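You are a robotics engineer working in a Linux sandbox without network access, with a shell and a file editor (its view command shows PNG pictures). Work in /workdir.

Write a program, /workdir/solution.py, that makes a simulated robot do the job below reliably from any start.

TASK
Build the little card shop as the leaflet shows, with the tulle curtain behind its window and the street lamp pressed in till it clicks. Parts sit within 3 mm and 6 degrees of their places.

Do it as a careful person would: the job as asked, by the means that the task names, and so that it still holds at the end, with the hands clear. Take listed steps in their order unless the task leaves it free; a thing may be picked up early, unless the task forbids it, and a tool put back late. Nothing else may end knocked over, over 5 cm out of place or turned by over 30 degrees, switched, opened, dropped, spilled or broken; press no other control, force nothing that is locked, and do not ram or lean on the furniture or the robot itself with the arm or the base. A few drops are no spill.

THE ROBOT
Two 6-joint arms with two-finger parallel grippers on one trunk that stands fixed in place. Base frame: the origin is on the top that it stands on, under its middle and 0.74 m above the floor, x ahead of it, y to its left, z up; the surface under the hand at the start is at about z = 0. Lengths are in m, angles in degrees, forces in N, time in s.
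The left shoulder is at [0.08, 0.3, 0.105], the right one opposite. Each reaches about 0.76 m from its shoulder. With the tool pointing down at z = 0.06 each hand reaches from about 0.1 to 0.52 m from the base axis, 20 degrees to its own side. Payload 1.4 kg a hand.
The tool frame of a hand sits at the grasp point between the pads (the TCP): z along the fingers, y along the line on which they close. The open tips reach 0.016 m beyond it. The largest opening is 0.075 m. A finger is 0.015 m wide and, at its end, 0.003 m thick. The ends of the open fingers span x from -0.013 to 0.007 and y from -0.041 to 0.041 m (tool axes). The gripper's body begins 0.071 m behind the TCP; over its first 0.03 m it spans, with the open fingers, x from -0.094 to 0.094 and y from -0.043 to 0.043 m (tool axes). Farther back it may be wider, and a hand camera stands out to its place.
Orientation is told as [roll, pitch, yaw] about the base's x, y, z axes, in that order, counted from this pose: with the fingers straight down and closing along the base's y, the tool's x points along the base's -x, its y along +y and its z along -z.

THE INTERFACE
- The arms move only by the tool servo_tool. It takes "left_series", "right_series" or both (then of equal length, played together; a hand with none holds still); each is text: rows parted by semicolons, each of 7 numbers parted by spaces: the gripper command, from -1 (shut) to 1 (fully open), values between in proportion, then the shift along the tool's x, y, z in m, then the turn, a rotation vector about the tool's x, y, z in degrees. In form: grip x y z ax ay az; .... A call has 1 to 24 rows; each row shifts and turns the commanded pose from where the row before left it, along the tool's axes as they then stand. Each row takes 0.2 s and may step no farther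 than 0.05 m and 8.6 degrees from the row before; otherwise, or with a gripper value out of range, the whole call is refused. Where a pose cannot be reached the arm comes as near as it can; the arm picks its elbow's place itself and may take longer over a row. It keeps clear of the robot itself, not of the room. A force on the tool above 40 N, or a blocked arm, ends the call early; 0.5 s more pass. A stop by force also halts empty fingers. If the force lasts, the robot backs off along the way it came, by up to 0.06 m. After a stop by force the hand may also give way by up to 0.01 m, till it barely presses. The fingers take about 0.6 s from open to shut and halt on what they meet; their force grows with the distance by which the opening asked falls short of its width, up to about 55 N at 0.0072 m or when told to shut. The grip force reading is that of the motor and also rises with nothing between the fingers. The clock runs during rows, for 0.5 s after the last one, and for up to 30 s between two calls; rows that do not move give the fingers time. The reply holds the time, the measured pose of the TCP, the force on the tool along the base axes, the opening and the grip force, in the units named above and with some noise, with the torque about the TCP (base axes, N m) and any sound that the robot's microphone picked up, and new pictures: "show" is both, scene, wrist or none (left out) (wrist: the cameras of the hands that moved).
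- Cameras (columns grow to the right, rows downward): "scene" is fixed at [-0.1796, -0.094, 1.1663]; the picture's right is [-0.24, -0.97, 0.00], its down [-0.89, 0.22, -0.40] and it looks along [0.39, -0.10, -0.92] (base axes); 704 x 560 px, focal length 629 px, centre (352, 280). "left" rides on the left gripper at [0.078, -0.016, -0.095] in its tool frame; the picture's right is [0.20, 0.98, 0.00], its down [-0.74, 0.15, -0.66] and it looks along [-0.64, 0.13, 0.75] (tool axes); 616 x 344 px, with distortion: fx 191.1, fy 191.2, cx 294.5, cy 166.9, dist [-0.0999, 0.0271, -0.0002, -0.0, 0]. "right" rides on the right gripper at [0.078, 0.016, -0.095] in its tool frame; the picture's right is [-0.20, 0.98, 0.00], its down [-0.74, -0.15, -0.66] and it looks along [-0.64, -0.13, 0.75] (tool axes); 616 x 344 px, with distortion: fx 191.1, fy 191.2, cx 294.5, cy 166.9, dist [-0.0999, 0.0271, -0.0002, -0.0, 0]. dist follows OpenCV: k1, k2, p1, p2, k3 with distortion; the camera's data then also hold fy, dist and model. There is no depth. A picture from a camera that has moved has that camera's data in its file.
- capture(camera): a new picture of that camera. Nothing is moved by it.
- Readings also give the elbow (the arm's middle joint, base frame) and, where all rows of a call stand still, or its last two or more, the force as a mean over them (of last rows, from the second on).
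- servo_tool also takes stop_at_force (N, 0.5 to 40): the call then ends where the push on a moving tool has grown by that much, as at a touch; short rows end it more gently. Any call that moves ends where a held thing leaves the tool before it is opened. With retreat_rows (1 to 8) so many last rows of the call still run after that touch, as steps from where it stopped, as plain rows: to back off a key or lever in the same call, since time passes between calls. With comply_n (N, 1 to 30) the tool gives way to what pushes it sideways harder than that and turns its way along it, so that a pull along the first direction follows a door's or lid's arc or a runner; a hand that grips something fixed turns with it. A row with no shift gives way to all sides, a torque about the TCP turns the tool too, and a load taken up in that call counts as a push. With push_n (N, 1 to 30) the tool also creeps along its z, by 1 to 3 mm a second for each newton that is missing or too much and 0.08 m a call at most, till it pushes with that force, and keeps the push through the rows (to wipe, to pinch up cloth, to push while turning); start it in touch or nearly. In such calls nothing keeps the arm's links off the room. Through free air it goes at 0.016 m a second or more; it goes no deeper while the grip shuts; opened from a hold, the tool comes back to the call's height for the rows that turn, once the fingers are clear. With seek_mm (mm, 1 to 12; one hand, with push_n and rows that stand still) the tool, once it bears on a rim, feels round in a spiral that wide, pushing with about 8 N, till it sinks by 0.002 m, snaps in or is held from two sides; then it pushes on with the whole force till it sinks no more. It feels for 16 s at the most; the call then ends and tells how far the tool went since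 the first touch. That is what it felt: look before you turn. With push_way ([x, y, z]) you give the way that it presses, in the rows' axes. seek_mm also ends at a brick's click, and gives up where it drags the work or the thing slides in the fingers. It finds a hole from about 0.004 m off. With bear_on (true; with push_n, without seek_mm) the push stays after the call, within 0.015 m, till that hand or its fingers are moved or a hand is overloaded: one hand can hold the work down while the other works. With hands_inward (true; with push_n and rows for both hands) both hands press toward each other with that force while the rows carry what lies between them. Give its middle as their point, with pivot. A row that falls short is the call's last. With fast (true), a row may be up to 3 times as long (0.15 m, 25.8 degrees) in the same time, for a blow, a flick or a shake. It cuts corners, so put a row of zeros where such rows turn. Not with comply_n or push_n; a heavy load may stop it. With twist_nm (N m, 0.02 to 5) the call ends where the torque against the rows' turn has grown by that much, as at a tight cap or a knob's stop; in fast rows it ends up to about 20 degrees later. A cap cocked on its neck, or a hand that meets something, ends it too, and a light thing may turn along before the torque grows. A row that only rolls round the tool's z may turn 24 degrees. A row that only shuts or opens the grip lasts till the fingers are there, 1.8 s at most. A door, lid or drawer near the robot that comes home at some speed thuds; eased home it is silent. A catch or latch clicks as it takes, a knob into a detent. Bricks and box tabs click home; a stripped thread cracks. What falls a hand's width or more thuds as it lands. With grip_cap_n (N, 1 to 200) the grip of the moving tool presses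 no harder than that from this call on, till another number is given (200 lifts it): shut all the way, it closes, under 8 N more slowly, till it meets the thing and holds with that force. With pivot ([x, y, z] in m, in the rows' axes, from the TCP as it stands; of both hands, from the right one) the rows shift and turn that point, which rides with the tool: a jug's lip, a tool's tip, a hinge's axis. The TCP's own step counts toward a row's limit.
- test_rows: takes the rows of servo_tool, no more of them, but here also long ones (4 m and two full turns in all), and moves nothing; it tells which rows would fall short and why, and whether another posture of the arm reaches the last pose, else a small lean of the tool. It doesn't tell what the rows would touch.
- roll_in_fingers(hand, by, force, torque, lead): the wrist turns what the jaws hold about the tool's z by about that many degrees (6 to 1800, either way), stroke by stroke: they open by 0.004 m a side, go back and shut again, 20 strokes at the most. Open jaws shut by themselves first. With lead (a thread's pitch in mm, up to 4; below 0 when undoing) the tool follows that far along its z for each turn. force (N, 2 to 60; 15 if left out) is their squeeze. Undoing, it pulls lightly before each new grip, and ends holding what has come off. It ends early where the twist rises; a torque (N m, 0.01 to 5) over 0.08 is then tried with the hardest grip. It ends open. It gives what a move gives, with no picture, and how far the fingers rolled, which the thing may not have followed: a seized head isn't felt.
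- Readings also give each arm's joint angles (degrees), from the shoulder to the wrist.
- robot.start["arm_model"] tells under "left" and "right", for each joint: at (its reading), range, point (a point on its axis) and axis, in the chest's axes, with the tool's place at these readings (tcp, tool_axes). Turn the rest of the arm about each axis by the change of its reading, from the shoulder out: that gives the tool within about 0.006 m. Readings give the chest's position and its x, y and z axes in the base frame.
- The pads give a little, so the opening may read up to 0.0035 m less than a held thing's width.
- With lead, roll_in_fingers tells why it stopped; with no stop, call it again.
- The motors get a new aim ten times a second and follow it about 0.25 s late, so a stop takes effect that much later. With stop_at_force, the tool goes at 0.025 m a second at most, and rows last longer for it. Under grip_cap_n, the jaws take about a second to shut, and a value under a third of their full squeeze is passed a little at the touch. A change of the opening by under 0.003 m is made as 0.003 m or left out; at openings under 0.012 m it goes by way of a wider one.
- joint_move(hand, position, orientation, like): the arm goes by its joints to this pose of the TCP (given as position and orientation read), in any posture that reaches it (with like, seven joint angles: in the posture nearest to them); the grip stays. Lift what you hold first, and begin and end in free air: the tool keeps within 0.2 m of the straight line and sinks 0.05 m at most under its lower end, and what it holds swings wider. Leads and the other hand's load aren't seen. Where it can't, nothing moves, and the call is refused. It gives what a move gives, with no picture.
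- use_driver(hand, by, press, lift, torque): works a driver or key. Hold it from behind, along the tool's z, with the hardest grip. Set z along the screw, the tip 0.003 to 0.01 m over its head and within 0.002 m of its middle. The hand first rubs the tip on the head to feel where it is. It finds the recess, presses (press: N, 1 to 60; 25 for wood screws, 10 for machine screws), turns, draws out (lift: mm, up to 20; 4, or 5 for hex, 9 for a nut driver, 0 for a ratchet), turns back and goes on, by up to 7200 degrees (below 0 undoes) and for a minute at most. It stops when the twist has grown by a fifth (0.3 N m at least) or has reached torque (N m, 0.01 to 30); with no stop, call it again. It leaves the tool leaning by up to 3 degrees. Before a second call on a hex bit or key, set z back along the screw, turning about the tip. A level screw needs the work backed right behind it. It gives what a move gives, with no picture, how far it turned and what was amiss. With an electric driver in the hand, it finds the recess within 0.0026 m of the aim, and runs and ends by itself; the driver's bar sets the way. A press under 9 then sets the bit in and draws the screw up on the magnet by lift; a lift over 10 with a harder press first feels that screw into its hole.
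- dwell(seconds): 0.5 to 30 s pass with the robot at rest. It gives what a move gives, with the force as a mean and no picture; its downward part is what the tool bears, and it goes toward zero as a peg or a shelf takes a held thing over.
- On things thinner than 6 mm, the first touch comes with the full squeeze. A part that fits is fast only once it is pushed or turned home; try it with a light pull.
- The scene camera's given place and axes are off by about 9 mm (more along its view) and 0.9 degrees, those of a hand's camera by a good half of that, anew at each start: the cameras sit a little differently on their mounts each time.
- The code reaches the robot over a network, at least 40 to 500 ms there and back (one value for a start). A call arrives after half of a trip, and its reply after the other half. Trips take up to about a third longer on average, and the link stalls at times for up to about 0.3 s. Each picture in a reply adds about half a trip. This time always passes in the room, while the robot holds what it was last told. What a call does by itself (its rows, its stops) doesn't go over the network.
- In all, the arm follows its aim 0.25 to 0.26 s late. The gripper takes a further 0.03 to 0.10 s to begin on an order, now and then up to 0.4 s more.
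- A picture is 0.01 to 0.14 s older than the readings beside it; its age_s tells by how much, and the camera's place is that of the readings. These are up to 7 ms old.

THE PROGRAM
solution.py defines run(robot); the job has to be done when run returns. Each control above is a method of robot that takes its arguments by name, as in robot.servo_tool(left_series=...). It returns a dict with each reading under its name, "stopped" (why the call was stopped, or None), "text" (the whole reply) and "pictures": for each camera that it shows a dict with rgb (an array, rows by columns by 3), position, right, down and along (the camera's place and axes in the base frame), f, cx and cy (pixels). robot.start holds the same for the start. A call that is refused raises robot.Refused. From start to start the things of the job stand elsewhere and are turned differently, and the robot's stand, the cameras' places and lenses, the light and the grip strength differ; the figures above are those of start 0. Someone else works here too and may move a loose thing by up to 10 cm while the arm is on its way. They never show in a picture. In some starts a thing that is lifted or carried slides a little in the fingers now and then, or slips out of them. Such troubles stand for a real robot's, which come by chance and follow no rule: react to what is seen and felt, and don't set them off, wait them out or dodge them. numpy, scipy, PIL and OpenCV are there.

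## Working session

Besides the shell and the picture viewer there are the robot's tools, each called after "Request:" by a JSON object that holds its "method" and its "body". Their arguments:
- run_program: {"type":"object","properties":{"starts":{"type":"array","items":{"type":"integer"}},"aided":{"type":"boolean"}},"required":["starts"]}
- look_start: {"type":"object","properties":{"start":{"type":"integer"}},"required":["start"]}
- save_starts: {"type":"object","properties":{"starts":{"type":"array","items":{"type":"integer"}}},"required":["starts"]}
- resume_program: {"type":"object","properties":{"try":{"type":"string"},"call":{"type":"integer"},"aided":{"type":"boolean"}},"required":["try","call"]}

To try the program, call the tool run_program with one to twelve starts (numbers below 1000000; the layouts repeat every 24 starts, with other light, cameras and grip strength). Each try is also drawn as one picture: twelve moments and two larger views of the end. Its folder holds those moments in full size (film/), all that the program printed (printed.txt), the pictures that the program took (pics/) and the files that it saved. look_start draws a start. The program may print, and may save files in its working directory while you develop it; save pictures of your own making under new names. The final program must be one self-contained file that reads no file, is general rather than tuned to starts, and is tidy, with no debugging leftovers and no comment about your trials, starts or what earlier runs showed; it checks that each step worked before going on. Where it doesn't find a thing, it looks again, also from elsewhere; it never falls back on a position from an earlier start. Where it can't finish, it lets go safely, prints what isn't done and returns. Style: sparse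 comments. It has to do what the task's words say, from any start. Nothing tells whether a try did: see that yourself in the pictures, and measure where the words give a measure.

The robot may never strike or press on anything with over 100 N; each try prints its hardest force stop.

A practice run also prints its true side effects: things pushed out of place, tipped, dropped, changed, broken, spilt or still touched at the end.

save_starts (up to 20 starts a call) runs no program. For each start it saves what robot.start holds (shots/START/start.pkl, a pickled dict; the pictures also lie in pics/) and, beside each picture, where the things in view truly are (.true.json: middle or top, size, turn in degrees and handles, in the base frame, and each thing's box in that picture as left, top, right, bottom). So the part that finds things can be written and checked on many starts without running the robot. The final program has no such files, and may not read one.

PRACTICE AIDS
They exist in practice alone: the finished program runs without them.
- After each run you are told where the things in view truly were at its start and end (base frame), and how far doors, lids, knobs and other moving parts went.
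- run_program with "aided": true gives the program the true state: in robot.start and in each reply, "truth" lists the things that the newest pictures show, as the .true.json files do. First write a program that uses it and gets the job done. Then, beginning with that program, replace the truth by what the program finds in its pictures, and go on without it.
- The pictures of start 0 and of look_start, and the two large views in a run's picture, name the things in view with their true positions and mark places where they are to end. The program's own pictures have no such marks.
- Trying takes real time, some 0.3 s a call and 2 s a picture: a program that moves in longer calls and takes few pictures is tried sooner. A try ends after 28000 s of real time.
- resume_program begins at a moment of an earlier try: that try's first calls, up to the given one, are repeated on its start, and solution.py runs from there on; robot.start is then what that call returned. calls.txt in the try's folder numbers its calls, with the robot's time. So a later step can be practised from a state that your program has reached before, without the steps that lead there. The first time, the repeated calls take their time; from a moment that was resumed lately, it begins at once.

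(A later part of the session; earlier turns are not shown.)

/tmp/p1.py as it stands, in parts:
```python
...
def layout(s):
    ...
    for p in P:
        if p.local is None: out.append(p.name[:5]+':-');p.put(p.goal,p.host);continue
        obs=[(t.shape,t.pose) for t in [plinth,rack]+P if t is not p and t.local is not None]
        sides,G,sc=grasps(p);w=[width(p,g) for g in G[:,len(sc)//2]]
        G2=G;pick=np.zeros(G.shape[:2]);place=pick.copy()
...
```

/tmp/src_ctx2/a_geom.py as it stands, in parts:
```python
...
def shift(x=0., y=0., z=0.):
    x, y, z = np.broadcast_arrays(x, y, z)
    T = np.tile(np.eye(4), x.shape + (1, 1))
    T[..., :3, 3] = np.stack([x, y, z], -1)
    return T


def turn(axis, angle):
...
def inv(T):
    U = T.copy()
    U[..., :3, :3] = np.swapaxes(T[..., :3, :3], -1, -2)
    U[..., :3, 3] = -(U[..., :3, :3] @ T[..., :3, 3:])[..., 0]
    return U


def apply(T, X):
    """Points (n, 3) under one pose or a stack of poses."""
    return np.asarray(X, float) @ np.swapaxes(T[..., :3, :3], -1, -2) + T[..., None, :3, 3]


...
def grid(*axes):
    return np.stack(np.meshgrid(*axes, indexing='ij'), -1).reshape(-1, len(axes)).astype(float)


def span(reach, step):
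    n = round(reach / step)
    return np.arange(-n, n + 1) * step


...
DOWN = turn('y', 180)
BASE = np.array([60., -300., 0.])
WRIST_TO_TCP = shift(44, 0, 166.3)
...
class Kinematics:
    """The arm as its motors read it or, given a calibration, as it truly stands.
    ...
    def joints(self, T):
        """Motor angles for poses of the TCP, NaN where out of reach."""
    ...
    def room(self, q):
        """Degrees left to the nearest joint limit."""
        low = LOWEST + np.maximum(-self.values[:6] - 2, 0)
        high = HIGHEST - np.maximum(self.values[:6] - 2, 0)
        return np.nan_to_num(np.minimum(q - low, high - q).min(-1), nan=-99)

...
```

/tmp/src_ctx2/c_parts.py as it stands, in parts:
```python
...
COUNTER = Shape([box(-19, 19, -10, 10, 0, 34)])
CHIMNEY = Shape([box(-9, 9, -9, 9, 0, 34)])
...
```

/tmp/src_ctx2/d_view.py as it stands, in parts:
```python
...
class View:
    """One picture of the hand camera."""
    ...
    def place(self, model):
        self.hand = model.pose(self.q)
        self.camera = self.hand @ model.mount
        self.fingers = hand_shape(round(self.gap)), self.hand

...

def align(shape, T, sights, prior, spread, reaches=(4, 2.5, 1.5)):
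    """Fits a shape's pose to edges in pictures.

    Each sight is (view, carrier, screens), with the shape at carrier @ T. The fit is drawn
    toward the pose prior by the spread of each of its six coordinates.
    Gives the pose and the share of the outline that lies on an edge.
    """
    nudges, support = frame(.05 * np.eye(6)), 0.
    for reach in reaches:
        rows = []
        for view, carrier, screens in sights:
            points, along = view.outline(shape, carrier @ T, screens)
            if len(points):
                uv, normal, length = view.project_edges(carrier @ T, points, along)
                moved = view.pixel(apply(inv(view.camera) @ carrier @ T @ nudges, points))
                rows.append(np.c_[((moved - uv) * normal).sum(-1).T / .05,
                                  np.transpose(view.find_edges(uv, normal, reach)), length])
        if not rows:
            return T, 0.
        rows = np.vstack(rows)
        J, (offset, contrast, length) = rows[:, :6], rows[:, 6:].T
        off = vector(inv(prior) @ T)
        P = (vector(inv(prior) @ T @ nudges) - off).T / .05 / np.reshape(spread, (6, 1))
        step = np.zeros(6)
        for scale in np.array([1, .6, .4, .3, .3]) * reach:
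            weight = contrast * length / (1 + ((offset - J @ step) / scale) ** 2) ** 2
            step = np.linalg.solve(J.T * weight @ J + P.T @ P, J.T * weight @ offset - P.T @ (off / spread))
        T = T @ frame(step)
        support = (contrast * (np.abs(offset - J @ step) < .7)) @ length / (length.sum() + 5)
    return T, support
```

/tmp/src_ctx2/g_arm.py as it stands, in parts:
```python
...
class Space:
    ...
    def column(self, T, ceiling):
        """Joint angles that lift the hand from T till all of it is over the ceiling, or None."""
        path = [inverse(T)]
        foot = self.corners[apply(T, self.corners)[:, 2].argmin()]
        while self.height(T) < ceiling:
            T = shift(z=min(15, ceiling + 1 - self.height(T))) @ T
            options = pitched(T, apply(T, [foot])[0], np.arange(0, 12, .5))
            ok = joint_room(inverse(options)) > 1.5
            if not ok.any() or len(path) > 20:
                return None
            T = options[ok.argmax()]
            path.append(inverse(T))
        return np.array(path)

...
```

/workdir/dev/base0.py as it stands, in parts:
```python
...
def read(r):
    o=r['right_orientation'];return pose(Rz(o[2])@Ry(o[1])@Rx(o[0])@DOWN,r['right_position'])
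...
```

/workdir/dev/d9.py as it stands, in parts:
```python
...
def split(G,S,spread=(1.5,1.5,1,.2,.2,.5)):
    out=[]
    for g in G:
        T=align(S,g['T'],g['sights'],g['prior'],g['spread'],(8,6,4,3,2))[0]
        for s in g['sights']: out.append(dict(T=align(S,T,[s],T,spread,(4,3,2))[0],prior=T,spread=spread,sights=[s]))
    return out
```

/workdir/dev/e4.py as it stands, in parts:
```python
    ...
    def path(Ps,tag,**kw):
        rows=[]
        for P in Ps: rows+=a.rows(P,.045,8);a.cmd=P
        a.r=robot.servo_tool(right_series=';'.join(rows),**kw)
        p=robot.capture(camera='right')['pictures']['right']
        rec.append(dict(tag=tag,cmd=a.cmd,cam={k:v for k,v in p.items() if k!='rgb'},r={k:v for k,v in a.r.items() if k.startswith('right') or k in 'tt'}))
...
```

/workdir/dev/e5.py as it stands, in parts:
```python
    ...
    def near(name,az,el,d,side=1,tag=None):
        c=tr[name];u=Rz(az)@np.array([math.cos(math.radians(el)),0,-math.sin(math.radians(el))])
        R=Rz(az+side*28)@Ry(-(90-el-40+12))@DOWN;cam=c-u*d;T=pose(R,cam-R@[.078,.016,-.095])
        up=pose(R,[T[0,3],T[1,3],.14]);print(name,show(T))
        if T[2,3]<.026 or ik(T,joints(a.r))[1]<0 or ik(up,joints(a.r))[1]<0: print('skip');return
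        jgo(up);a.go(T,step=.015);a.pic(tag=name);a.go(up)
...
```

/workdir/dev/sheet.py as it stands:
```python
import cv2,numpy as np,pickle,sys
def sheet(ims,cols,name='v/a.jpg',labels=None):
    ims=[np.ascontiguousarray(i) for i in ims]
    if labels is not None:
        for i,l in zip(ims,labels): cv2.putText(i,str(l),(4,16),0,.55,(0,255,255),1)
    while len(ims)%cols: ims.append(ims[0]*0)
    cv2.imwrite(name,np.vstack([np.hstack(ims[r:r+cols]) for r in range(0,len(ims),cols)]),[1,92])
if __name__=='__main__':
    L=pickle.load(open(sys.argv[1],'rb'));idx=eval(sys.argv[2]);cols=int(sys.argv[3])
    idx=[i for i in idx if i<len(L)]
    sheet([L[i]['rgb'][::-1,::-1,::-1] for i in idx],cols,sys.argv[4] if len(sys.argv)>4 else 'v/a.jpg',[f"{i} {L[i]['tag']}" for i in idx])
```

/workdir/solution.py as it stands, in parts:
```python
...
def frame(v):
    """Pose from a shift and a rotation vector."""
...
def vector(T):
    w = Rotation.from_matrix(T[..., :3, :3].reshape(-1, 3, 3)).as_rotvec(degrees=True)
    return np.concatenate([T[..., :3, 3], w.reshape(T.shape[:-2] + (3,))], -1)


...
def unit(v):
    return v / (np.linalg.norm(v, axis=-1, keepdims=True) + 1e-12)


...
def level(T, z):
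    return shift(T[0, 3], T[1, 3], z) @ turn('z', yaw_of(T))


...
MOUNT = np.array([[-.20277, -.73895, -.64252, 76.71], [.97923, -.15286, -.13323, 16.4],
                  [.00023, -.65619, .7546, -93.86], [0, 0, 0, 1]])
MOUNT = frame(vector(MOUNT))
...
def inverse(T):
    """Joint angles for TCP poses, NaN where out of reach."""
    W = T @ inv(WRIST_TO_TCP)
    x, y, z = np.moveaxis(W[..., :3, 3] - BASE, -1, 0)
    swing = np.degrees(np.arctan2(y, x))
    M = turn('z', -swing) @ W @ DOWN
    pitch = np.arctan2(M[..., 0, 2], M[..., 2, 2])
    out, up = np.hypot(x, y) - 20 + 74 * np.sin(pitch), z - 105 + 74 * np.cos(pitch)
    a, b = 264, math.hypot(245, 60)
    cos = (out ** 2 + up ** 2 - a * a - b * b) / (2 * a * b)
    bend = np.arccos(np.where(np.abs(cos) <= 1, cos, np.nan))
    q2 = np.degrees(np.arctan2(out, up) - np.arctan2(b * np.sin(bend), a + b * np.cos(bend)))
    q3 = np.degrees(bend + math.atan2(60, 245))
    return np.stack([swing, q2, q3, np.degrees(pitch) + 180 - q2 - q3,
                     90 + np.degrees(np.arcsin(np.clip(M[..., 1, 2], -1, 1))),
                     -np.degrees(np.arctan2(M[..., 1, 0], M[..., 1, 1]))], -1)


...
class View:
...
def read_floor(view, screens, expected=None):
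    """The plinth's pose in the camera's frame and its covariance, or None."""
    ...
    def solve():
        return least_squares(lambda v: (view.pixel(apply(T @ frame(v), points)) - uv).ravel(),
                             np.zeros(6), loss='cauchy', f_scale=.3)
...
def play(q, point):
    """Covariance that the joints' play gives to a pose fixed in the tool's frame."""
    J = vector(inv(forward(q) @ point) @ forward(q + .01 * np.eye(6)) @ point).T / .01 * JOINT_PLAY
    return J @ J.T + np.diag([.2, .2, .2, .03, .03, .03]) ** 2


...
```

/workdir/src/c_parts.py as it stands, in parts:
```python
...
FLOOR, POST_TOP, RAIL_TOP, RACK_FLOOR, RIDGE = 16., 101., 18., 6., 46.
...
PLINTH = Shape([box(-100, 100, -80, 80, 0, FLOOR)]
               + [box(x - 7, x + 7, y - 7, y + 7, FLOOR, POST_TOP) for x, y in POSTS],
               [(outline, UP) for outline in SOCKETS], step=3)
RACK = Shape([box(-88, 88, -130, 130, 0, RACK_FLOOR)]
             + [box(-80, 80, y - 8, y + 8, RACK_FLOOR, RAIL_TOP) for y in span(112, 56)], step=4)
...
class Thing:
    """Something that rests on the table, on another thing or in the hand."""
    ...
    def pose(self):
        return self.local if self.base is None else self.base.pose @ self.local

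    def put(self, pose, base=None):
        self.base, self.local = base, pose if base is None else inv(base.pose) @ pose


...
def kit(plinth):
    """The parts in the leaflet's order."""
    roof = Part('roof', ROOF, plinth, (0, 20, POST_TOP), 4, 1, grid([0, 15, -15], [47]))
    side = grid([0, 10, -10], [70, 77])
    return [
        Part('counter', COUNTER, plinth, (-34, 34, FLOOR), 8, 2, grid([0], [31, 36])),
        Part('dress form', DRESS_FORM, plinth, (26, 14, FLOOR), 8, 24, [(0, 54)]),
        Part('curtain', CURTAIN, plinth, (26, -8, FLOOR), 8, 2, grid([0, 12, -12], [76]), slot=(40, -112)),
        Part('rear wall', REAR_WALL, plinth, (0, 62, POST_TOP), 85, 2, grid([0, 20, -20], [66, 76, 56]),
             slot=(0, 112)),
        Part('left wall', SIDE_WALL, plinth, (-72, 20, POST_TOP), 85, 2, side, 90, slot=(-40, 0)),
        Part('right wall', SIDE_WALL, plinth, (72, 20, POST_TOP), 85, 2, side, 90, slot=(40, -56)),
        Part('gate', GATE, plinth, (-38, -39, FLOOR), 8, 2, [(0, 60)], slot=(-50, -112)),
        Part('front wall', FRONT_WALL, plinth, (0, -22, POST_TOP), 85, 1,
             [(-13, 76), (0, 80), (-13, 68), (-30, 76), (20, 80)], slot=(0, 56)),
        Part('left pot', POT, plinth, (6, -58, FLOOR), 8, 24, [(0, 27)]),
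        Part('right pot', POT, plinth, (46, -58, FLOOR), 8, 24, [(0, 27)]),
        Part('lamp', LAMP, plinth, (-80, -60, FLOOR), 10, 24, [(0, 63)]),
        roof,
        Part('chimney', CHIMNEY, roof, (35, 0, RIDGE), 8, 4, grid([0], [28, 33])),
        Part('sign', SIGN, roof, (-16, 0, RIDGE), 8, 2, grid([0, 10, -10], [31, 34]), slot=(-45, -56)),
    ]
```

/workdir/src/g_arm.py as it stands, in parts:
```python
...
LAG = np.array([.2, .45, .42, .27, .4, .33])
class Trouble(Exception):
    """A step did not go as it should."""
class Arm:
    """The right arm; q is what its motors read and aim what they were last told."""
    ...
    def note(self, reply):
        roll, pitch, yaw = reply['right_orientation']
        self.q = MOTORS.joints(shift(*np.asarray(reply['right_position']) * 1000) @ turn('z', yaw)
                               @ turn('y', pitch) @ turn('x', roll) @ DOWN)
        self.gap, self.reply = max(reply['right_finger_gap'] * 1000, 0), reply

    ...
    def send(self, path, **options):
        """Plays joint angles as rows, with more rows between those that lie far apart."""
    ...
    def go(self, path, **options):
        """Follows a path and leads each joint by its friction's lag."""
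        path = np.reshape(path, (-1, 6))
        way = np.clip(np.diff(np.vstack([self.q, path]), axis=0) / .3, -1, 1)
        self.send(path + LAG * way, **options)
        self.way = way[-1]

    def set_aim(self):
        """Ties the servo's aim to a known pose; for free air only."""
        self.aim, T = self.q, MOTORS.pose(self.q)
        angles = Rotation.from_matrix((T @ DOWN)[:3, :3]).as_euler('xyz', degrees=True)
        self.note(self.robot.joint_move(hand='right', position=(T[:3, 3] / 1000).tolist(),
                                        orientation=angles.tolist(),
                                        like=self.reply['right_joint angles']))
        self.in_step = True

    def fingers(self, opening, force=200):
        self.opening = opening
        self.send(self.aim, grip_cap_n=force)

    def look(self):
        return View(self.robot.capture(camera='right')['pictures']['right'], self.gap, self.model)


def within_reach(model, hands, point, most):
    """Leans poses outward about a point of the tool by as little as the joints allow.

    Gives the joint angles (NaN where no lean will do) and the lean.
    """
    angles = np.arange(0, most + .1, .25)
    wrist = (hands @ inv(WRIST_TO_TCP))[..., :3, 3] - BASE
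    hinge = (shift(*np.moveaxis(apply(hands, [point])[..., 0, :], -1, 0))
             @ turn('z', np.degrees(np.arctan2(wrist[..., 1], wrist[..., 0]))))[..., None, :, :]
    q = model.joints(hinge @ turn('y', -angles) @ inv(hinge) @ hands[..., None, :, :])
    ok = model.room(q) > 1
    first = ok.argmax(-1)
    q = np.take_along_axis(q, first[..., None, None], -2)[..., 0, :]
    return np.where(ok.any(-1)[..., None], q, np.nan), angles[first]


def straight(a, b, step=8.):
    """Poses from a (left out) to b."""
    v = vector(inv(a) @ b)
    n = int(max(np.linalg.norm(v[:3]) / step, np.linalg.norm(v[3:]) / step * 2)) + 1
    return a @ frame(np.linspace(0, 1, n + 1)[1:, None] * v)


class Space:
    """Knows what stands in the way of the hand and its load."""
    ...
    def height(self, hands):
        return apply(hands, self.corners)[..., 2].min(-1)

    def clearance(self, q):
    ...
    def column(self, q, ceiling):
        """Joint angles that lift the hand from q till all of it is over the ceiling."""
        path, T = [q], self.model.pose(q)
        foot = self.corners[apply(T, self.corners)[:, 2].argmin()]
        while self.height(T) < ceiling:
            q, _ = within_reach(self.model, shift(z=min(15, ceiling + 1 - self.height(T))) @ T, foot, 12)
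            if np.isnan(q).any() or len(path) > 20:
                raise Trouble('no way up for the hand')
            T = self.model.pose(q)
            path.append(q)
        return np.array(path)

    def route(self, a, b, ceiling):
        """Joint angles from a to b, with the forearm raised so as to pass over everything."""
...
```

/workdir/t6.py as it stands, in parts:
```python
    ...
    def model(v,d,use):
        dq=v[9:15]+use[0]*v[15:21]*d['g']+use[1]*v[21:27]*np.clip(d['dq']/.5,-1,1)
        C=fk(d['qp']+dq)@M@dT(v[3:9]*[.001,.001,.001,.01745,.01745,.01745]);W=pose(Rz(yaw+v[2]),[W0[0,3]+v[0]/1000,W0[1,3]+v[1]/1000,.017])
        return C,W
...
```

```bash
cd /workdir && python - <<'E'
s=open('src/g_arm.py').read()
a=s.index('def within_reach');b=s.index('def straight')
s=s[:a]+'''def within_reach(model, hands, pivots, most):
    """Leans poses outward about the pivots by as little as the joints allow.

    Gives the joint angles (NaN where no lean will do) and the lean.
    """
    angles = np.linspace(0, most, 17)
    wrist = (hands @ inv(WRIST_TO_TCP))[..., :3, 3] - BASE
    hinge = shift(*np.moveaxis(pivots, -1, 0)) @ turn('z', np.degrees(np.arctan2(wrist[..., 1], wrist[..., 0])))
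    q = model.joints(hinge[..., None, :, :] @ turn('y', -angles) @ (inv(hinge) @ hands)[..., None, :, :])
    ok = model.room(q) > 1
    first = ok.argmax(-1)
    q = np.take_along_axis(q, first[..., None, None], -2)[..., 0, :]
    return np.where(ok.any(-1)[..., None], q, np.nan), angles[first]


'''+s[b:]
s=s.replace('''            q, _ = within_reach(self.model, shift(z=min(15, ceiling + 1 - self.height(T))) @ T, foot, 12)
''','''            T = shift(z=min(15, ceiling + 1 - self.height(T))) @ T
            q, _ = within_reach(self.model, T, apply(T, [foot])[0], 10)
''')
open('src/g_arm.py','w').write(s)
E
cat > src/h_plan.py <<'E'


# ---------------------------------------------------------------- choosing a grasp

def grasps(part):
    """Poses of the TCP in a part's frame, with the side, tilt and hold of each."""
    step = 15 if part.round else 90 if part.shape in (COUNTER, CHIMNEY) else 180
    ways = grid(range(0, 360, step), span(40, 5), range(len(part.holds)))
    x, z = part.holds[ways[:, 2].astype(int)].T
    return shift(x, 0, z) @ turn('z', ways[:, 0]) @ turn('y', ways[:, 1]) @ DOWN, ways


def width(part, grasp):
    """The part's breadth between the fingers."""
    corners = part.shape.corners
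    return 2 * apply(inv(grasp), corners[corners[:, 2] > grasp[2, 3] - 14])[:, 1].max()


def site_cost(model, obstacles, part, site, poses, rise, play):
    """How awkward each grasp is for a part at a site, with the fingers open by play."""
    sites = shift(z=[0, rise]) @ site
    q, lean = within_reach(model, sites[:, None] @ poses, sites[:, None, :3, 3], 4)
    cost = 2 * np.exp(-model.room(q).min(0).clip(0) / 3) + 2 * lean[0] + lean[1]
    cost[~(q[..., 2].min(0) > 26)] = np.inf
    gaps = np.round([width(part, G) + play for G in poses])
    for gap in np.unique(gaps):
        k, space = (gaps == gap) & np.isfinite(cost), Space(model, obstacles, gap)
        if k.any():
            clear = np.minimum(space.clearance(q[0, k]), space.height(site @ poses[k]))
            cost[k] += np.where(clear > 1, 6 * np.exp(-clear.clip(0) / 2.5), np.inf)
    return cost


def rank_grasps(model, obstacles, part, start, goal):
    """(cost, grasp, goal) for the ways to carry a part from start to goal, best first."""
    poses, ways = grasps(part)
    take = site_cost(model, obstacles, part, start, poses, 20, 16)
    take += (ways[:, 1] / 25) ** 2 + np.linalg.norm(poses[:, :3, 3] - poses[0, :3, 3], axis=1) / 25
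    leave = site_cost(model, obstacles, part, goal, poses, part.depth + 4, 9)
    spin = ways[None, :, 0] - ways[:, None, 0]
    turned = (turn('z', spin)[..., :2, :2] @ poses[:, None, :2, 3:])[..., 0]
    same = ((spin * part.turns % 360 == 0) & (ways[None, :, 1] == ways[:, None, 1])
            & (poses[None, :, 2, 3] == poses[:, None, 2, 3]) & (np.abs(turned - poses[:, :2, 3]).max(-1) < .1))
    cost = np.where(same, take[:, None] + leave, np.inf)
    best = zip(*np.unravel_index(np.argsort(cost, None)[:30], cost.shape))
    return [(cost[i, j], poses[i], goal @ turn('z', spin[i, j])) for i, j in best if np.isfinite(cost[i, j])]
E
python - <<'E'
s=open('/tmp/p1.py').read()
a=s.index("        sides,G,sc=grasps(p)");b=s.index("        p.put(p.goal,p.host)\n    print")
s=s[:a]+'''        R=rank_grasps(m,obs,p,p.pose,p.goal)
        nm=p.name.replace('left ','l').replace('right ','r')[:4]
        out.append(f"{nm}:{R[0][0]:.1f}/{np.degrees(np.arcsin(R[0][1][2,0])):.0f}" if R else f"{nm}:XXXX")
'''+s[b:]
open('/tmp/p1.py','w').write(s)
E
python /tmp/p1.py
```

```text
0 coun:0.7/-0 dres:0.2/5 curt:1.7/-0 rear:0.6/-10 lwal:0.5/-15 rwal:0.5/-10 gate:0.2/-0 fron:2.0/-15 lpot:1.3/-0 rpot:1.3/-0 lamp:0.0/-0 roof:1.5/-30 chim:0.7/-10 sign:1.7/10 3s
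1 coun:0.3/-5 dres:0.1/-0 curt:1.7/-0 rear:0.3/-10 lwal:3.8/-10 rwal:4.6/5 gate:0.1/-5 fron:2.1/-10 lpot:1.3/-0 rpot:1.3/-0 lamp:0.4/10 roof:0.1/-5 chim:1.6/-25 sign:1.3/-10 2s
2 coun:0.3/-5 dress:- curt:1.7/-0 rear:1.2/-0 lwal:0.5/-10 rwal:0.5/-10 gate:0.1/-5 fron:XXXX lpot:1.6/5 rpot:1.6/5 lamp:0.1/-0 roof:0.8/-15 chim:0.8/-10 sign:5.2/-0 2s
3 coun:2.7/-35 dres:0.1/-0 curt:2.4/-10 rear:0.5/-10 lwal:0.6/-15 rwal:0.5/-10 gate:2.3/-30 fron:1.5/-10 lpot:1.7/5 rpot:1.4/-0 lamp:0.4/10 roof:XXXX chim:0.8/-10 sign:1.5/-10 3s
4 coun:2.7/-35 dres:0.0/-0 curt:2.3/-10 rear:0.3/-10 lwal:4.7/-10 rwal:3.2/-10 gate:2.3/-30 fron:1.4/-10 lpot:1.3/-0 rpot:1.3/-0 lamp:0.0/-0 roof:0.1/-5 chim:0.7/-10 sign:1.3/-10 2s
5 coun:0.3/-5 dres:0.0/-0 curt:1.7/-0 rear:1.5/-10 lwal:0.5/-10 rwal:0.5/-10 gate:0.1/-5 fron:XXXX lpot:1.7/5 rpot:1.8/5 lamp:0.1/-0 roof:0.4/-5 chim:1.1/-10 sign:4.7/-0 3s
6 coun:0.4/-0 dres:0.0/-0 curt:1.7/-0 rear:1.4/-5 lwal:0.4/-10 rwal:0.5/-10 gate:0.1/-5 fron:XXXX lpot:1.7/5 rpot:1.9/5 lamp:0.1/-0 roof:1.2/-15 chim:0.7/-10 sign:4.4/-0 2s
7 coun:0.3/-5 dres:0.0/-0 curt:1.7/-0 rear:0.8/-15 lwal:0.4/-10 rwal:0.5/-15 gate:0.1/-5 fron:2.7/-20 lpot:1.3/-0 rpot:1.6/-0 lamp:0.3/10 roof:0.7/-20 chim:0.8/-10 sign:2.1/15 3s
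8 coun:0.3/-5 dres:0.1/-5 curt:1.7/-0 rear:0.3/-10 lwal:1.1/-15 rwal:3.5/-25 gate:0.1/-5 fron:2.1/-10 lpot:1.3/-0 rpot:1.3/-0 lamp:0.0/-0 roof:0.4/-15 chim:0.9/-10 sign:1.3/-10 2s
9 coun:2.6/-35 dres:0.0/-0 curt:1.7/-0 rear:0.8/-15 lwal:0.6/-15 rwal:1.5/-10 gate:0.8/10 fron:1.7/-15 lpot:1.3/-0 rpot:1.3/-0 lamp:0.1/5 roof:0.4/-10 chim:1.1/-15 sign:1.7/-15 2s
10 coun:0.3/-5 dres:0.0/-0 curt:1.7/-0 rear:1.8/-0 lwal:0.5/-10 rwal:0.5/-15 gate:0.1/-5 fron:5.1/-0 lpot:1.7/5 rpot:2.0/10 lamp:0.2/5 roof:0.4/-5 chim:0.8/-10 sign:4.1/5 2s
11 coun:0.4/-5 dres:0.0/-0 curt:1.7/-0 rear:0.9/-10 lwal:0.5/-10 rwal:0.5/-10 gate:0.3/5 fron:2.4/-15 lpot:2.5/15 rpot:3.2/10 lamp:0.0/-0 roof:1.7/15 chim:0.8/-10 sign:2.4/-15 3s
12 coun:0.9/-0 dres:0.0/-0 curt:1.7/-0 rear:0.6/-10 lwal:0.5/-15 rwal:0.4/-10 gate:0.3/-0 fron:2.0/-20 lpot:1.3/-0 rpot:1.3/-0 lamp:0.1/-0 roof:0.7/-20 chim:1.4/-10 sign:1.7/10 2s
13 coun:2.7/-35 dres:0.0/-0 curt:2.4/10 rear:0.3/-10 lwal:1.2/-20 rwal:1.0/-15 gate:2.3/-30 fron:1.4/-10 lpot:1.3/-0 rpot:1.3/-0 lamp:0.0/-0 roof:0.2/-10 chim:0.8/-10 sign:1.3/-10 2s
14 coun:0.3/-0 dres:0.0/-0 curt:1.7/-0 rear:1.7/-5 lwal:0.5/-10 rwal:0.5/-10 gate:0.1/-5 fron:3.1/-15 lpot:1.3/-0 rpot:1.3/-0 lamp:0.0/-0 roof:0.6/-0 chimn:- sign:3.7/-10 2s
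15 coun:4.9/-20 dres:0.1/-5 curt:1.7/-0 rear:0.3/-10 lwal:1.3/-20 rwal:1.1/-15 gate:0.1/-5 fron:2.1/-10 lpot:1.3/-0 rpot:1.3/-0 lamp:0.1/-0 roof:0.2/-10 chim:0.7/-10 sign:1.4/-10 2s
16 coun:XXXX dres:0.0/-0 curt:1.7/-0 rear:0.3/-10 lwal:1.0/-15 rwal:2.1/-25 gate:0.1/-5 fron:XXXX lpot:1.3/-0 rpot:1.3/-0 lamp:0.1/5 roof:0.1/-5 chim:0.8/-10 sign:1.3/-10 2s
17 coun:0.3/-5 dres:0.0/-0 curt:1.7/-0 rear:0.6/-15 lwal:0.5/-10 rwal:0.5/-15 gate:0.1/-5 fron:2.5/-10 lpot:1.3/-0 rpot:1.3/-0 lamp:0.3/5 roof:0.7/-20 chim:0.9/-10 sign:1.6/15 3s
18 coun:0.6/-0 dres:0.0/-0 curt:1.7/-0 rear:1.3/-0 lwal:0.4/-10 rwal:0.5/-10 gate:0.1/-5 fron:XXXX lpot:1.7/5 rpot:1.9/5 lamp:0.1/-0 roof:0.3/-0 chim:0.7/-10 sign:4.4/-0 2s
19 coun:0.3/-5 dres:0.0/-0 curt:1.7/-0 rear:0.9/-10 lwal:0.5/-10 rwal:0.5/-10 gate:0.1/-5 fron:5.3/-15 lpot:1.3/-0 rpot:1.6/5 lamp:0.4/10 roof:0.7/10 chim:0.8/-10 sign:2.9/-10 2s
20 coun:0.6/-0 dres:0.0/-0 curt:1.7/-0 rear:2.2/-15 lwal:0.8/-10 rwal:0.6/-10 gate:0.1/-5 fron:9.3/5 lpot:1.3/-0 rpot:1.3/-0 lamp:0.0/-0 roof:0.5/-5 chim:0.9/-10 sign:6.7/-10 2s
21 coun:0.5/-5 dres:0.0/-0 curt:1.7/-0 rear:0.4/-10 lwal:0.6/-15 rwal:0.9/-20 gate:0.1/-5 fron:XXXX lpot:1.3/-0 rpot:1.3/-0 lamp:0.0/-0 roof:0.2/-5 chim:0.8/-10 sign:1.4/-10 2s
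22 coun:0.8/-15 dres:0.1/-0 curt:1.8/-0 rear:0.7/-15 lwal:0.6/-15 rwal:1.8/-30 gate:0.1/-5 fron:1.8/-15 lpot:4.0/-40 rpot:1.3/-0 lamp:1.5/-25 roof:1.0/-25 chim:1.1/15 sign:1.5/-15 2s
23 coun:2.6/-35 dres:0.7/-20 curt:1.9/-0 rear:1.1/5 lwal:0.5/-10 rwal:0.5/-10 gate:0.2/-0 fron:2.1/-15 lpot:2.5/15 rpot:3.2/10 lamp:2.1/-35 roof:1.2/-10 chim:0.8/-10 sign:2.1/10 2s
```

```bash
cd /workdir && sed -i 's/\[(-13, 76), (0, 80), (-13, 68), (-30, 76), (20, 80)\]/[(-14, 76), (0, 80), (-14, 67), (-14, 58), (-30, 76), (20, 80)]/' src/c_parts.py && cat > /tmp/p2.py <<'E'
import sys;sys.path.insert(0,'/tmp')
from p1 import *
m=Kinematics(USUAL)
for s,name in [(16,'counter'),(3,'counter'),(6,'front wall'),(16,'front wall'),(21,'front wall'),(3,'roof')]:
    plinth,rack,P=layout(s)
    for p in P:
        if p.name==name: break
        p.put(p.goal,p.host)
    obs=[(t.shape,t.pose) for t in [plinth,rack]+P if t is not p and t.local is not None]
    poses,ways=grasps(p);n=len(p.holds)
    take=site_cost(m,obs,p,p.pose,poses,20,16).reshape(-1,17,n);leave=site_cost(m,obs,p,p.goal,poses,p.depth+4,9).reshape(-1,17,n)
    print(s,name)
    f=lambda a:''.join('.' if not np.isfinite(x) else str(min(int(x),9)) for x in a)
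    for i in range(len(take)): print('  take ',' '.join(f(take[i,:,k]) for k in range(n)),'\n  leave',' '.join(f(leave[i,:,k]) for k in range(n)))
E
python /tmp/p2.py
```

```text
16 counter
  take  ................. ................. 
  leave ....30000........ ....100001.......
  take  .2000000000000000 .2000000000000000 
  leave ................. .................
  take  ...........322212 ...........322212 
  leave ................. .................
  take  ................. ................. 
  leave ................. .................
3 counter
  take  000000002........ 000000002........ 
  leave ................. .................
  take  ........000000000 ........000000000 
  leave ................. .................
  take  ................. ................. 
  leave 00............... 002..............
  take  00000000027...... 00000000039...... 
  leave ................. .................
6 front wall
  take  .........10000000 ........100000000 .........10000000 .........10000000 ...........100000 .......1000000000 
  leave ................. ................. .....8........... ................. ................. .....77..........
  take  000000000027..... 000000000014..... 000000000013..... 000000000002..... 00000000013...... 3000000000027.... 
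  leave ................. ................. ........777...... ........5........ ................. .................
16 front wall
  take  ................. .............1001 ................. ................. ................. ...........0001.. 
  leave 000011236........ 222222237........ 223333........... ................. 000000014........ 22222223.........
  take  00000000003...... 20000000002...... 00000000002...... .00000000014..... 00000000017...... ..0000000014..... 
  leave ................. ................. ................. ................. ................. .................
21 front wall
  take  ...........100000 ..........0000000 ...........100000 ...........100000 .............1000 ........10000000. 
  leave 000011236........ 222222237........ 223333........... ................. 000000014........ 22222223.........
  take  00000000016...... 00000000013...... 00000000003...... 000000000027..... 0000000003....... .10000000026..... 
  leave ................. ................. ................. ................. ................. .................
3 roof
  take  ................. ................. ................. 
  leave .........10000000 ........100000000 ..........1000000
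  take  ................. ................. ................. 
  leave 00000000002...... 000000000029..... 00000000004......
```

```bash
cd /workdir && python - <<'E'
s=open('src/c_parts.py').read()
s=s.replace("[(-14, 76), (0, 80), (-14, 67), (-14, 58), (-30, 76), (20, 80)]","[(-17, 76), (0, 80), (-17, 67), (-17, 58), (-32, 76), (20, 80)]")
s=s.replace("FLOOR), 8, 2, grid([0], [31, 36])","FLOOR), 8, 2, [(0, 31), (0, 36), (7, 31), (7, 36)]")
open('src/c_parts.py','w').write(s)
s=open('src/h_plan.py').read()
s=s.replace("span(40, 5)","span(55, 5)")
open('src/h_plan.py','w').write(s)
s=open('src/d_view.py').read()
s=s.replace('''def align(shape, T, sights, prior, spread, reaches=(4, 2.5, 1.5)):''','''def align(shape, T, sights, prior, spread, reaches=(4, 2.5, 1.5), about=np.eye(4)):''')
s=s.replace('''    toward the pose prior by the spread of each of its six coordinates.''','''    toward the pose prior by the spread of the six coordinates of the shape's frame about.''')
s=s.replace('''        off = vector(inv(prior) @ T)
        P = (vector(inv(prior) @ T @ nudges) - off).T / .05 / np.reshape(spread, (6, 1))''','''        off = vector(inv(prior @ about) @ T @ about)
        P = (vector(inv(prior @ about) @ T @ nudges @ about) - off).T / .05 / np.reshape(spread, (6, 1))''')
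open('src/d_view.py','w').write(s)
s=open('src/g_arm.py').read()
s=s.replace('''    def set_aim(self):''','''    def settle(self, q, within=.03):
        """Works each joint against its friction till it reads q."""
        for _ in range(4):
            before, error = self.q, q - self.q
            way = np.where(np.abs(error) > within, np.sign(error), 0)
            if not way.any():
                break
            self.send(self.aim + np.abs(way) * error + .8 * LAG * np.where(way, way - self.way, 0))
            self.way = np.where(way, way * np.where(np.abs(self.q - before) > .02, 1, .75), self.way)

    def set_aim(self):''')
open('src/g_arm.py','w').write(s)
E
cat > src/i_job.py <<'E'


# ---------------------------------------------------------------- the work

EYE = np.eye(4)


def spread_out(q, count):
    """Of many joint angles, a few that differ as much as can be."""
    chosen = [0]
    for _ in range(count - 1):
        apart = np.linalg.norm((q[:, None] - q[chosen]) * [1.5, 1, 1, 1, 1, .5], axis=2)
        chosen.append(apart.min(1).argmax())
    return list(q[chosen])


def misfit(part, a, b):
    """The farthest that any corner of a part lies from itself between two poses."""
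    return np.linalg.norm(apply(a, part.shape.corners) - apply(b, part.shape.corners), axis=1).max()


class Builder:
    def __init__(self, robot):
        self.arm, self.random = Arm(robot), np.random.default_rng(1)
        self.plinth, self.rack = Thing('plinth', PLINTH), Thing('rack', RACK)
        self.parts, self.load = kit(self.plinth), None

    # moving about

    def obstacles(self, *others):
        return [(thing.shape, thing.pose) for thing in [self.plinth, self.rack] + self.parts
                if thing.local is not None and thing not in others]

    def space(self, *others):
        load = self.load and (self.load.shape, self.load.local)
        return Space(self.arm.model, self.obstacles(self.load, *others), max(self.arm.gap, self.arm.opening), load)

    def ceiling(self):
        return 14 + max([POST_TOP] + [apply(T, shape.corners)[:, 2].max() for shape, T in self.obstacles(self.load)])

    def rise(self):
        path = self.space().column(self.arm.q, self.ceiling())
        if len(path) > 1:
            self.arm.go(path[1:])
        if not self.arm.in_step:
            self.arm.set_aim()

    def travel(self, q):
        self.rise()
        self.arm.go(self.space().route(self.arm.q, q, self.ceiling()))

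    def joints(self, hand, pivot):
        q, _ = within_reach(self.arm.model, hand, pivot, 6)
        if np.isnan(q).any():
            raise Trouble('out of reach')
        return q

    def way_down(self, hand, pivot):
        """Joint angles from over the ceiling down to a pose of the hand."""
        return self.space().column(self.joints(hand, pivot), self.ceiling())[::-1]

    # looking

    def viewpoints(self, target, near, far, count=20000):
        """Joint angles, over the ceiling, from which the camera has a point well in view."""
        model, space, draw = self.arm.model, self.space(), lambda a, b: self.random.uniform(a, b, count)
        cameras = turn('z', draw(-180, 180)) @ turn('x', draw(-40, 40)) @ turn('y', draw(-40, 40)) @ DOWN @ MOUNT
        rays = (cameras[:, :3, :3] @ unit(np.c_[draw(-.7, .7), draw(-.5, -.2), np.ones(count)])[..., None])[..., 0]
        cameras[:, :3, 3] = target - rays * draw(near, far)[:, None]
        hands = cameras @ inv(model.mount)
        k = (rays[:, 2] < -.6) & (np.linalg.norm(hands[:, :2, 3] - BASE[:2], axis=1) > 150)
        q = model.joints(hands[k])
        q = q[(model.room(q) > 3) & (q[:, 0] < 50) & (q[:, 2] > 30)][:1000]
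        q = q[space.height(model.pose(q)) > self.ceiling() + 8][:400]
        return q[space.clearance(q) > 25]

    def tour(self, stops):
        """Takes a picture at each of the joint angles, the nearest first."""
        views = []
        while stops:
            self.travel(stops.pop(np.abs(stops - self.arm.q).max(1).argmin()))
            views.append(self.arm.look())
        return views

    def calibrate(self):
        views = self.tour(spread_out(self.viewpoints(apply(self.plinth.pose, [(0, 25, FLOOR)])[0], 170, 300), 9))
        for view in views:
            view.board = read_floor(view, [view.fingers])
        views = [view for view in views if view.board]
        self.arm.model, errors = calibrate(self.arm.model, views)
        views[-1].place(self.arm.model)
        self.plinth.put(level(views[-1].camera @ views[-1].board[0], 0))
        return errors

    def screens(self, view, *others):
        return [view.fingers] + self.obstacles(*others)

    def track_plinth(self, view):
        """Renews the plinth's pose from a picture and tells whether that went well."""
        screens = self.screens(view, self.plinth)
        view.board = read_floor(view, screens, self.plinth.pose)
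        if view.board:
            T, cov = view.camera @ view.board[0], view.board[1]
            off = vector(inv(T) @ level(T, 0))[2:5]
            self.plinth.put(T @ frame(cov[:, 2:5] @ np.linalg.solve(cov[2:5, 2:5] + np.diag([.5, .15, .15]) ** 2, off)))
            return True
        prior = level(self.plinth.pose, 0)
        T, support = align(PLINTH, self.plinth.pose, [(view, EYE, screens)], prior, (2, 2, .3, .1, .1, 1))
        view.dbg = support
        if support > .4:
            self.plinth.put(T)
        return support > .4

    def locate(self, part, views, reaches=(4, 2.5, 1.5)):
        """Renews the pose of a part that stands somewhere; gives the share of its outline seen."""
        spread = (4, 4, .4, .2, .2, .1 if part.round else 4) if part.slot is None else (4, 3, .4, 1.5, .2, 2)
        prior = level(part.pose, 0 if part.slot is None else RACK_FLOOR)
        T, support = align(part.shape, part.pose, [(v, EYE, self.screens(v, part)) for v in views],
                           prior, spread, reaches)
        part.put(T)
        return support

    def check_load(self, views, grasp):
        """Renews the pose of the part in the hand."""
        part = self.load
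        part.local, support = align(part.shape, part.local, [(v, v.hand, [v.fingers]) for v in views],
                                    inv(grasp), (1.5, .5, 1.5, .6, 2, .6), about=grasp)
        return support

    # handling

    def pick(self, part, grasp):
        arm, breadth = self.arm, width(part, grasp)
        arm.opening = breadth + 16
        over = shift(z=part.shape.high[2] - grasp[2, 3] + 26)
        self.travel(self.way_down(over @ part.pose @ grasp, part.pose[:3, 3])[0])
        views = [arm.look()]
        self.locate(part, views, (8, 6, 4, 2.5))
        arm.go(self.way_down(over @ part.pose @ grasp, part.pose[:3, 3]))
        views.append(arm.look())
        self.locate(part, views)
        hand = level(part.pose, part.pose[2, 3]) @ grasp
        hand[:3, 3] = (part.pose @ grasp)[:3, 3]
        q = self.joints(hand, hand[:3, 3])
        arm.go(arm.model.joints(straight(arm.pose, arm.model.pose(q))))
        arm.settle(q, .08)
        arm.fingers(0, part.force)
        self.load = part
        part.put(arm.pose @ inv(grasp), arm)
        arm.go(arm.model.joints(straight(arm.pose, shift(z=16) @ arm.pose, 4)))
        views = [arm.look()]
        self.rise()
        views.append(arm.look())
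        self.check_load(views, grasp)
        return views

    def carry_to(self, part, pose):
        """Joint angles that bring the part in the hand to a pose."""
        return self.joints(pose @ inv(part.local), pose[:3, 3])

    def line_up(self, part, grasp, seat, views):
        """Brings the part in the hand to just over its mouth."""
        arm = self.arm

        def over(height):
            return part.host.pose @ seat @ shift(z=part.depth + height)
        self.travel(self.way_down(over(15) @ inv(part.local), over(15)[:3, 3])[0])
        views.append(arm.look())
        self.track_plinth(views[-1])
        self.check_load(views, grasp)
        arm.go(self.way_down(over(8) @ inv(part.local), over(8)[:3, 3]))
        for height in (3, 3, 3):
            views.append(arm.look())
            self.track_plinth(views[-1])
            self.check_load(views[-3:], grasp)
            arm.settle(self.carry_to(part, over(height)))
E
cat > dev/hook.py <<'E'


# ================================================================ dev
import pickle, time
np.set_printoptions(precision=2, suppress=True, linewidth=170)
LOG = []; TAG = ['']; TRUTH = {}
NAMES = {'counter': 'little shop counter', 'dress form': 'little dress form', 'lamp': 'little street lamp', 'roof': 'lattice roof',
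         'chimney': 'brick chimney', 'left pot': 'little rose pot', 'right pot': 'little rose pot', 'curtain': 'tulle curtain',
         'rear wall': 'striped rear wall', 'left wall': 'short side wall', 'right wall': 'short side wall', 'gate': 'arched gate',
         'front wall': 'shop front wall', 'sign': 'roof sign', 'plinth': 'shop plinth'}
B = [None]


def note_truth(r):
    d = {}
    for t in r.get('truth') or []:
        T = shift(t['centre'][0] * 1000, t['centre'][1] * 1000, t['foot_top_z'][0] * 1000) @ turn('z', t['yaw'])
        if not any(np.linalg.norm(T - U) < 3 for U, _ in d.get(t['name'], [])):
            d.setdefault(t['name'], []).append((T, t))
    TRUTH.update(d)
    return d


def _look(self):
    r = self.robot.capture(camera='right'); p = dict(r['pictures']['right']); note_truth(r); b = B[0]
    v = View(p, self.gap, self.model); v.index = len(LOG)
    p.update(tag=TAG[0], gap=self.gap / 1000, truth=r.get('truth'), q=self.q, aim=self.aim, model=self.model.values,
             things={t.name: (t.pose, t.local if t is b.load else None) for t in [b.plinth, b.rack] + b.parts if t.local is not None})
    LOG.append(p)
    return v
Arm.look = _look


def save():
    pickle.dump(LOG, open('log.pkl', 'wb'))


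def true_in_plinth(name, near=None):
    P = TRUTH['shop plinth'][0][0]
    l = [(vector(inv(P) @ T)[[0, 1, 2, 5]], t['tilt']) for T, t in TRUTH.get(NAMES[name], [])]
    return l if near is None or not l else min(l, key=lambda x: np.linalg.norm(x[0][:2] - near[:2, 3]))


def from_truth(b, robot):
    """coarse poses from the truth, calibration, and the poses again in the calibrated world"""
    note_truth(robot.start); note_truth(robot.capture(camera='scene')); first = dict(TRUTH)

    def assign(A):
        b.rack.put(A @ level(first['shop front wall'][0][0], 0) @ shift(0, -56)); used = {}
        for p in b.parts:
            if p.slot is not None: p.put(b.rack.pose @ p.slot, b.rack)
            else:
                l = first.get(NAMES[p.name]) or TRUTH.get(NAMES[p.name], []); k = used[NAMES[p.name]] = used.get(NAMES[p.name], -1) + 1
                if k < len(l): p.put(A @ l[k][0])
    b.plinth.put(first['shop plinth'][0][0]); assign(np.eye(4))
    b.arm.opening = 10; TAG[0] = 'cal'
    print('cal', b.calibrate(), b.arm.model.values)
    P, Q = b.plinth.pose, TRUTH['shop plinth'][0][0]
    a = np.angle(complex(*(P[:2, 3] - BASE[:2])) / complex(*(Q[:2, 3] - BASE[:2])), deg=True); A = shift(*BASE) @ turn('z', a) @ shift(*-BASE)
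    assign(shift(*(P - A @ Q)[:2, 3]) @ A)
E
cat > dev/x2.py <<'E'


def run(robot):
    b = B[0] = Builder(robot); arm = b.arm
    _settle = arm.settle

    def settle(q, within=.03):
        e0 = q - arm.q; _settle(q, within); print('   settle', e0, '->', q - arm.q)
    arm.settle = settle
    try:
        from_truth(b, robot)
        for part in b.parts:
            if part.local is None: print('no', part.name); continue
            TAG[0] = part.name
            R = rank_grasps(arm.model, b.obstacles(part), part, part.pose, part.goal)
            if not R: print('no grasp', part.name); continue
            c, grasp, goal = R[0]; seat = inv(part.host.pose) @ goal
            print('==', part.name, 'cost %.1f' % c, 'tilt %.0f' % np.degrees(np.arcsin(grasp[2, 0])), grasp[:3, 3], 'pic', len(LOG))
            views = b.pick(part, grasp)
            print(' gap %.1f force %.0f' % (arm.gap, arm.reply['right_grip_force']), 'in hand', vector(part.local @ grasp))
            b.line_up(part, grasp, seat, views)
            v = arm.look(); ok = b.track_plinth(v); s = b.check_load(views[-2:] + [v], grasp)
            rel = lambda: vector(inv(part.host.pose @ seat @ shift(z=part.depth)) @ part.pose)
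            print(' hover', rel(), 'in hand', vector(part.local @ grasp), '%.2f' % s, np.array(getattr(v, 'dbg', 0)), 'true', true_in_plinth(part.name, part.seat))
            at = lambda h, x=0, y=0: b.carry_to(part, part.host.pose @ seat @ shift(x, y, part.depth + h))
            arm.go([at(h) for h in (1, -1, -3, -5)])
            print(' down ', rel(), arm.reply['right_ft_force'])
            if rel()[2] > -2.5:
                a = np.arange(1, 23); r = np.minimum(a * .15, 2.5)
                arm.send([at(-7, x, y) for x, y in zip(r * np.cos(a * .9), r * np.sin(a * .9))] + [at(-7)])
                print(' wiggle', rel(), arm.reply['right_ft_force'])
            if rel()[2] > -2.5:
                arm.note(robot.servo_tool(right_series=';'.join(['-1 0 0 0 0 0 0'] * 2), push_n=8, seek_mm=4, push_way=(arm.pose[:3, :3].T @ [0, 0, -1]).tolist()))
                arm.aim, arm.in_step = arm.q, False
                print(' seek', rel(), [l for l in arm.reply['text'].split('\n') if not l.startswith(('left', 'chest', 'right_', 't:', 'truth'))])
            if rel()[2] < -2.5:
                arm.go([at(h) for h in np.arange(rel()[2], -part.depth - 8, -3)])
                print(' home ', rel(), arm.reply['right_ft_force'], [l for l in arm.reply['text'].split('\n') if 'sound' in l or 'click' in l])
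            v = arm.look(); ok = b.track_plinth(v); s = b.check_load([v], grasp)
            print(' end  ', rel(), 'in hand', vector(part.local @ grasp), '%.2f' % s)
            arm.send(arm.q); arm.fingers(width(part, grasp) + 9)
            b.load = None; part.put(part.host.pose @ seat, part.host)
            b.rise(); v = arm.look()
            print(' true', true_in_plinth(part.name, part.seat), 'want', vector(part.seat)[[0, 1, 2, 5]])
    except (Trouble, robot.Refused) as e:
        print('TROUBLE', e)
    finally:
        save()
E
cat > mk.sh <<'E'
#!/bin/bash
cd /workdir; cat src/[a-y]_*.py "$@" > solution.py; python -c "import solution" && wc -l solution.py
E
chmod +x mk.sh; ./mk.sh dev/hook.py dev/x2.py
```

```text
1158 solution.py
```

Request:
{"method": "run_program", "body": {"starts": [7], "aided": true}}

```text
start 7: the program ran to its end; ended at 126 s after 111 calls; force stops 1, the hardest at 43 N; side effects: none; picture: runs/010_start7/film.png
truly, at the start (base frame, m): shop plinth middle [0.277, -0.409, 0.051], turned -91.0 degrees; striped rear wall middle [0.441, -0.2, 0.048], turned -90.0 degrees; short side wall middle [0.273, -0.24, 0.048], turned -90.0 degrees; short side wall middle [0.329, -0.16, 0.048], turned -90.0 degrees; shop front wall middle [0.385, -0.2, 0.048], turned -90.0 degrees; tulle curtain middle [0.217, -0.24, 0.045], turned -90.0 degrees; arched gate middle [0.215, -0.15, 0.04], turned -90.0 degrees; little dress form middle [0.254, -0.595, 0.035], turned 125.0 degrees; little shop counter middle [0.142, -0.502, 0.017], turned -58.0 degrees; little rose pot middle [0.352, -0.561, 0.016], turned -112.0 degrees; little rose pot middle [0.399, -0.486, 0.016], turned -54.0 degrees; lattice roof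 middle [0.365, -0.708, 0.023], turned -90.0 degrees; roof sign middle [0.271, -0.155, 0.024], turned -90.0 degrees; brick chimney middle [0.058, -0.53, 0.017], turned 61.0 degrees; little street lamp middle [0.219, -0.68, 0.038], turned 113.0 degrees; blue house page middle [0.37, 0.245, 0.005], turned -92.0 degrees
truly, at the end (base frame, m): shop plinth middle [0.277, -0.409, 0.051], turned -91.0 degrees; striped rear wall middle [0.441, -0.2, 0.048], turned -90.0 degrees; short side wall middle [0.273, -0.24, 0.048], turned -90.0 degrees; short side wall middle [0.329, -0.16, 0.048], turned -90.0 degrees; shop front wall middle [0.385, -0.2, 0.048], turned -90.0 degrees; tulle curtain middle [0.215, -0.24, 0.045], turned -90.0 degrees; arched gate middle [0.216, -0.15, 0.04], turned -90.0 degrees; little dress form middle [0.29, -0.435, 0.043], turned 148.0 degrees; little shop counter middle [0.312, -0.376, 0.025], turned -91.0 degrees; little rose pot middle [0.352, -0.561, 0.016], turned -112.0 degrees; little rose pot middle [0.399, -0.486, 0.016], turned -54.0 degrees; lattice roof middle [0.365, -0.708, 0.023], turned -90.0 degrees; roof sign middle [0.272, -0.155, 0.024], turned -90.0 degrees; brick chimney middle [0.058, -0.53, 0.017], turned 61.0 degrees; little street lamp middle [0.219, -0.68, 0.038], turned 113.0 degrees; blue house page middle [0.37, 0.245, 0.005], turned -92.0 degrees
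cal [1.16 0.7  0.58 1.08 1.01 0.46 0.35 0.8  0.58] [  0.     0.23  -0.11  -1.51  -0.39  -3.7    0.91   2.16 -10.51  -0.49  -0.05  -0.28   0.53  -0.12  -0.62]
== counter cost 0.3 tilt -5 [ 0.  0. 36.] pic 9
   settle [ 0.18 -0.21 -0.   -0.19  0.08  0.24] -> [ 0.12 -0.04  0.08  0.15  0.2  -0.02]
 gap 19.1 force 59 in hand [ 0.59 -0.11  1.49 -0.05  0.12  0.18]
   settle [-0.01  0.54  0.27 -0.71 -0.36 -0.07] -> [ 0.08  0.04  0.12 -0.45  0.24  0.11]
   settle [-0.16 -0.12  0.17 -0.5   0.22 -0.11] -> [ 0.07 -0.05 -0.07  0.18  0.19 -0.24]
   settle [ 0.03  0.02 -0.11  0.25  0.04 -0.18] -> [ 0.07 -0.25  0.1  -0.42  0.1   0.1 ]
 hover [-1.83 -1.84  3.52 -0.57  1.32 -0.24] in hand [ 1.26 -0.04  0.84  0.28  0.63  0.66] 0.68 [ 77.   408.15 183.9   64.     6.43] true (array([-35.57,  32.38,  20.  ,   0.  ]), 1)
 down  [ 0.01 -0.79 -6.02  0.26  0.29 -0.18] [0.6, -0.2, 0.9]
 home  [-0.05 -0.17 -9.42  0.26  0.19 -0.19] [0.9, -0.6, 5.9] []
 end   [ 1.12  0.04 -9.4   0.82 -0.34  0.32] in hand [ 0.92 -0.    1.06 -0.35  0.04  0.05] 0.58
 true (array([-33.61,  34.42,   8.  ,   0.  ]), 0) want [-34.  34.   8.   0.]
== dress form cost 0.0 tilt -0 [ 0.  0. 54.] pic 20
   settle [ 0.06  0.16 -0.34  0.33  0.05 -0.15] -> [-0.02  0.06 -0.65 -0.19  0.01 -0.35]
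 gap 17.6 force 59 in hand [-0.18 -0.   -3.39  0.01 -0.92  0.01]
   settle [-0.41  0.41  0.43 -1.14 -0.12 -0.21] -> [-0.13  0.36 -0.63  0.38 -0.13 -0.21]
   settle [-0.66  0.05 -0.57  0.36 -0.79 -0.74] -> [ 0.16  0.07 -0.    0.15  0.22  0.41]
   settle [-0.09  0.06 -0.1   0.29  0.02  0.32] -> [-0.1   0.18 -0.34  0.57 -0.12  0.01]
 hover [-1.15  0.88  2.3   0.25  0.35 -0.1 ] in hand [-0.81 -0.11 -2.53 -0.19  0.39  0.03] 0.41 [ 92.   485.16 166.78  82.     4.89] true (array([  27.75,   14.49,   18.  , -121.  ]), 0)
 down  [ 0.48  0.05 -4.9  -0.05  0.27 -0.09] [0.3, 0.0, 0.1]
 home  [ 0.58  0.23 -8.31 -0.05  0.26 -0.09] [2.8, 0.5, 8.4] []
 end   [ 0.5   0.27 -8.19  0.62  0.41  0.05] in hand [-1.16 -0.09 -2.17 -0.09  1.01  0.  ] 0.38
 true (array([  25.77,   13.45,    8.  , -121.  ]), 0) want [26. 14.  8.  0.]
== curtain cost 1.7 tilt -0 [ 0.  0. 76.] pic 31
TROUBLE stopped in row 1 (right hand): the force on the tool passed its limit at 43 N (the readings are from after the stop); the commanded pose is now the measured one
```

```bash
cd /workdir && tail -n 12 runs/010_start7/calls.txt | cut -c1-400; python dev/sheet.py runs/010_start7/log.pkl "[10,11,17,18,21,22,29,31,32]" 3
```

```text
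100 114.1 s capture
101 115.1 s servo_tool
102 116.1 s servo_tool
103 117.8 s servo_tool
104 117.9 s capture
105 120.5 s servo_tool
106 120.6 s capture
107 121.9 s servo_tool
108 122.1 s capture
109 123.6 s servo_tool
110 124.4 s servo_tool
111 125.5 s servo_tool
```

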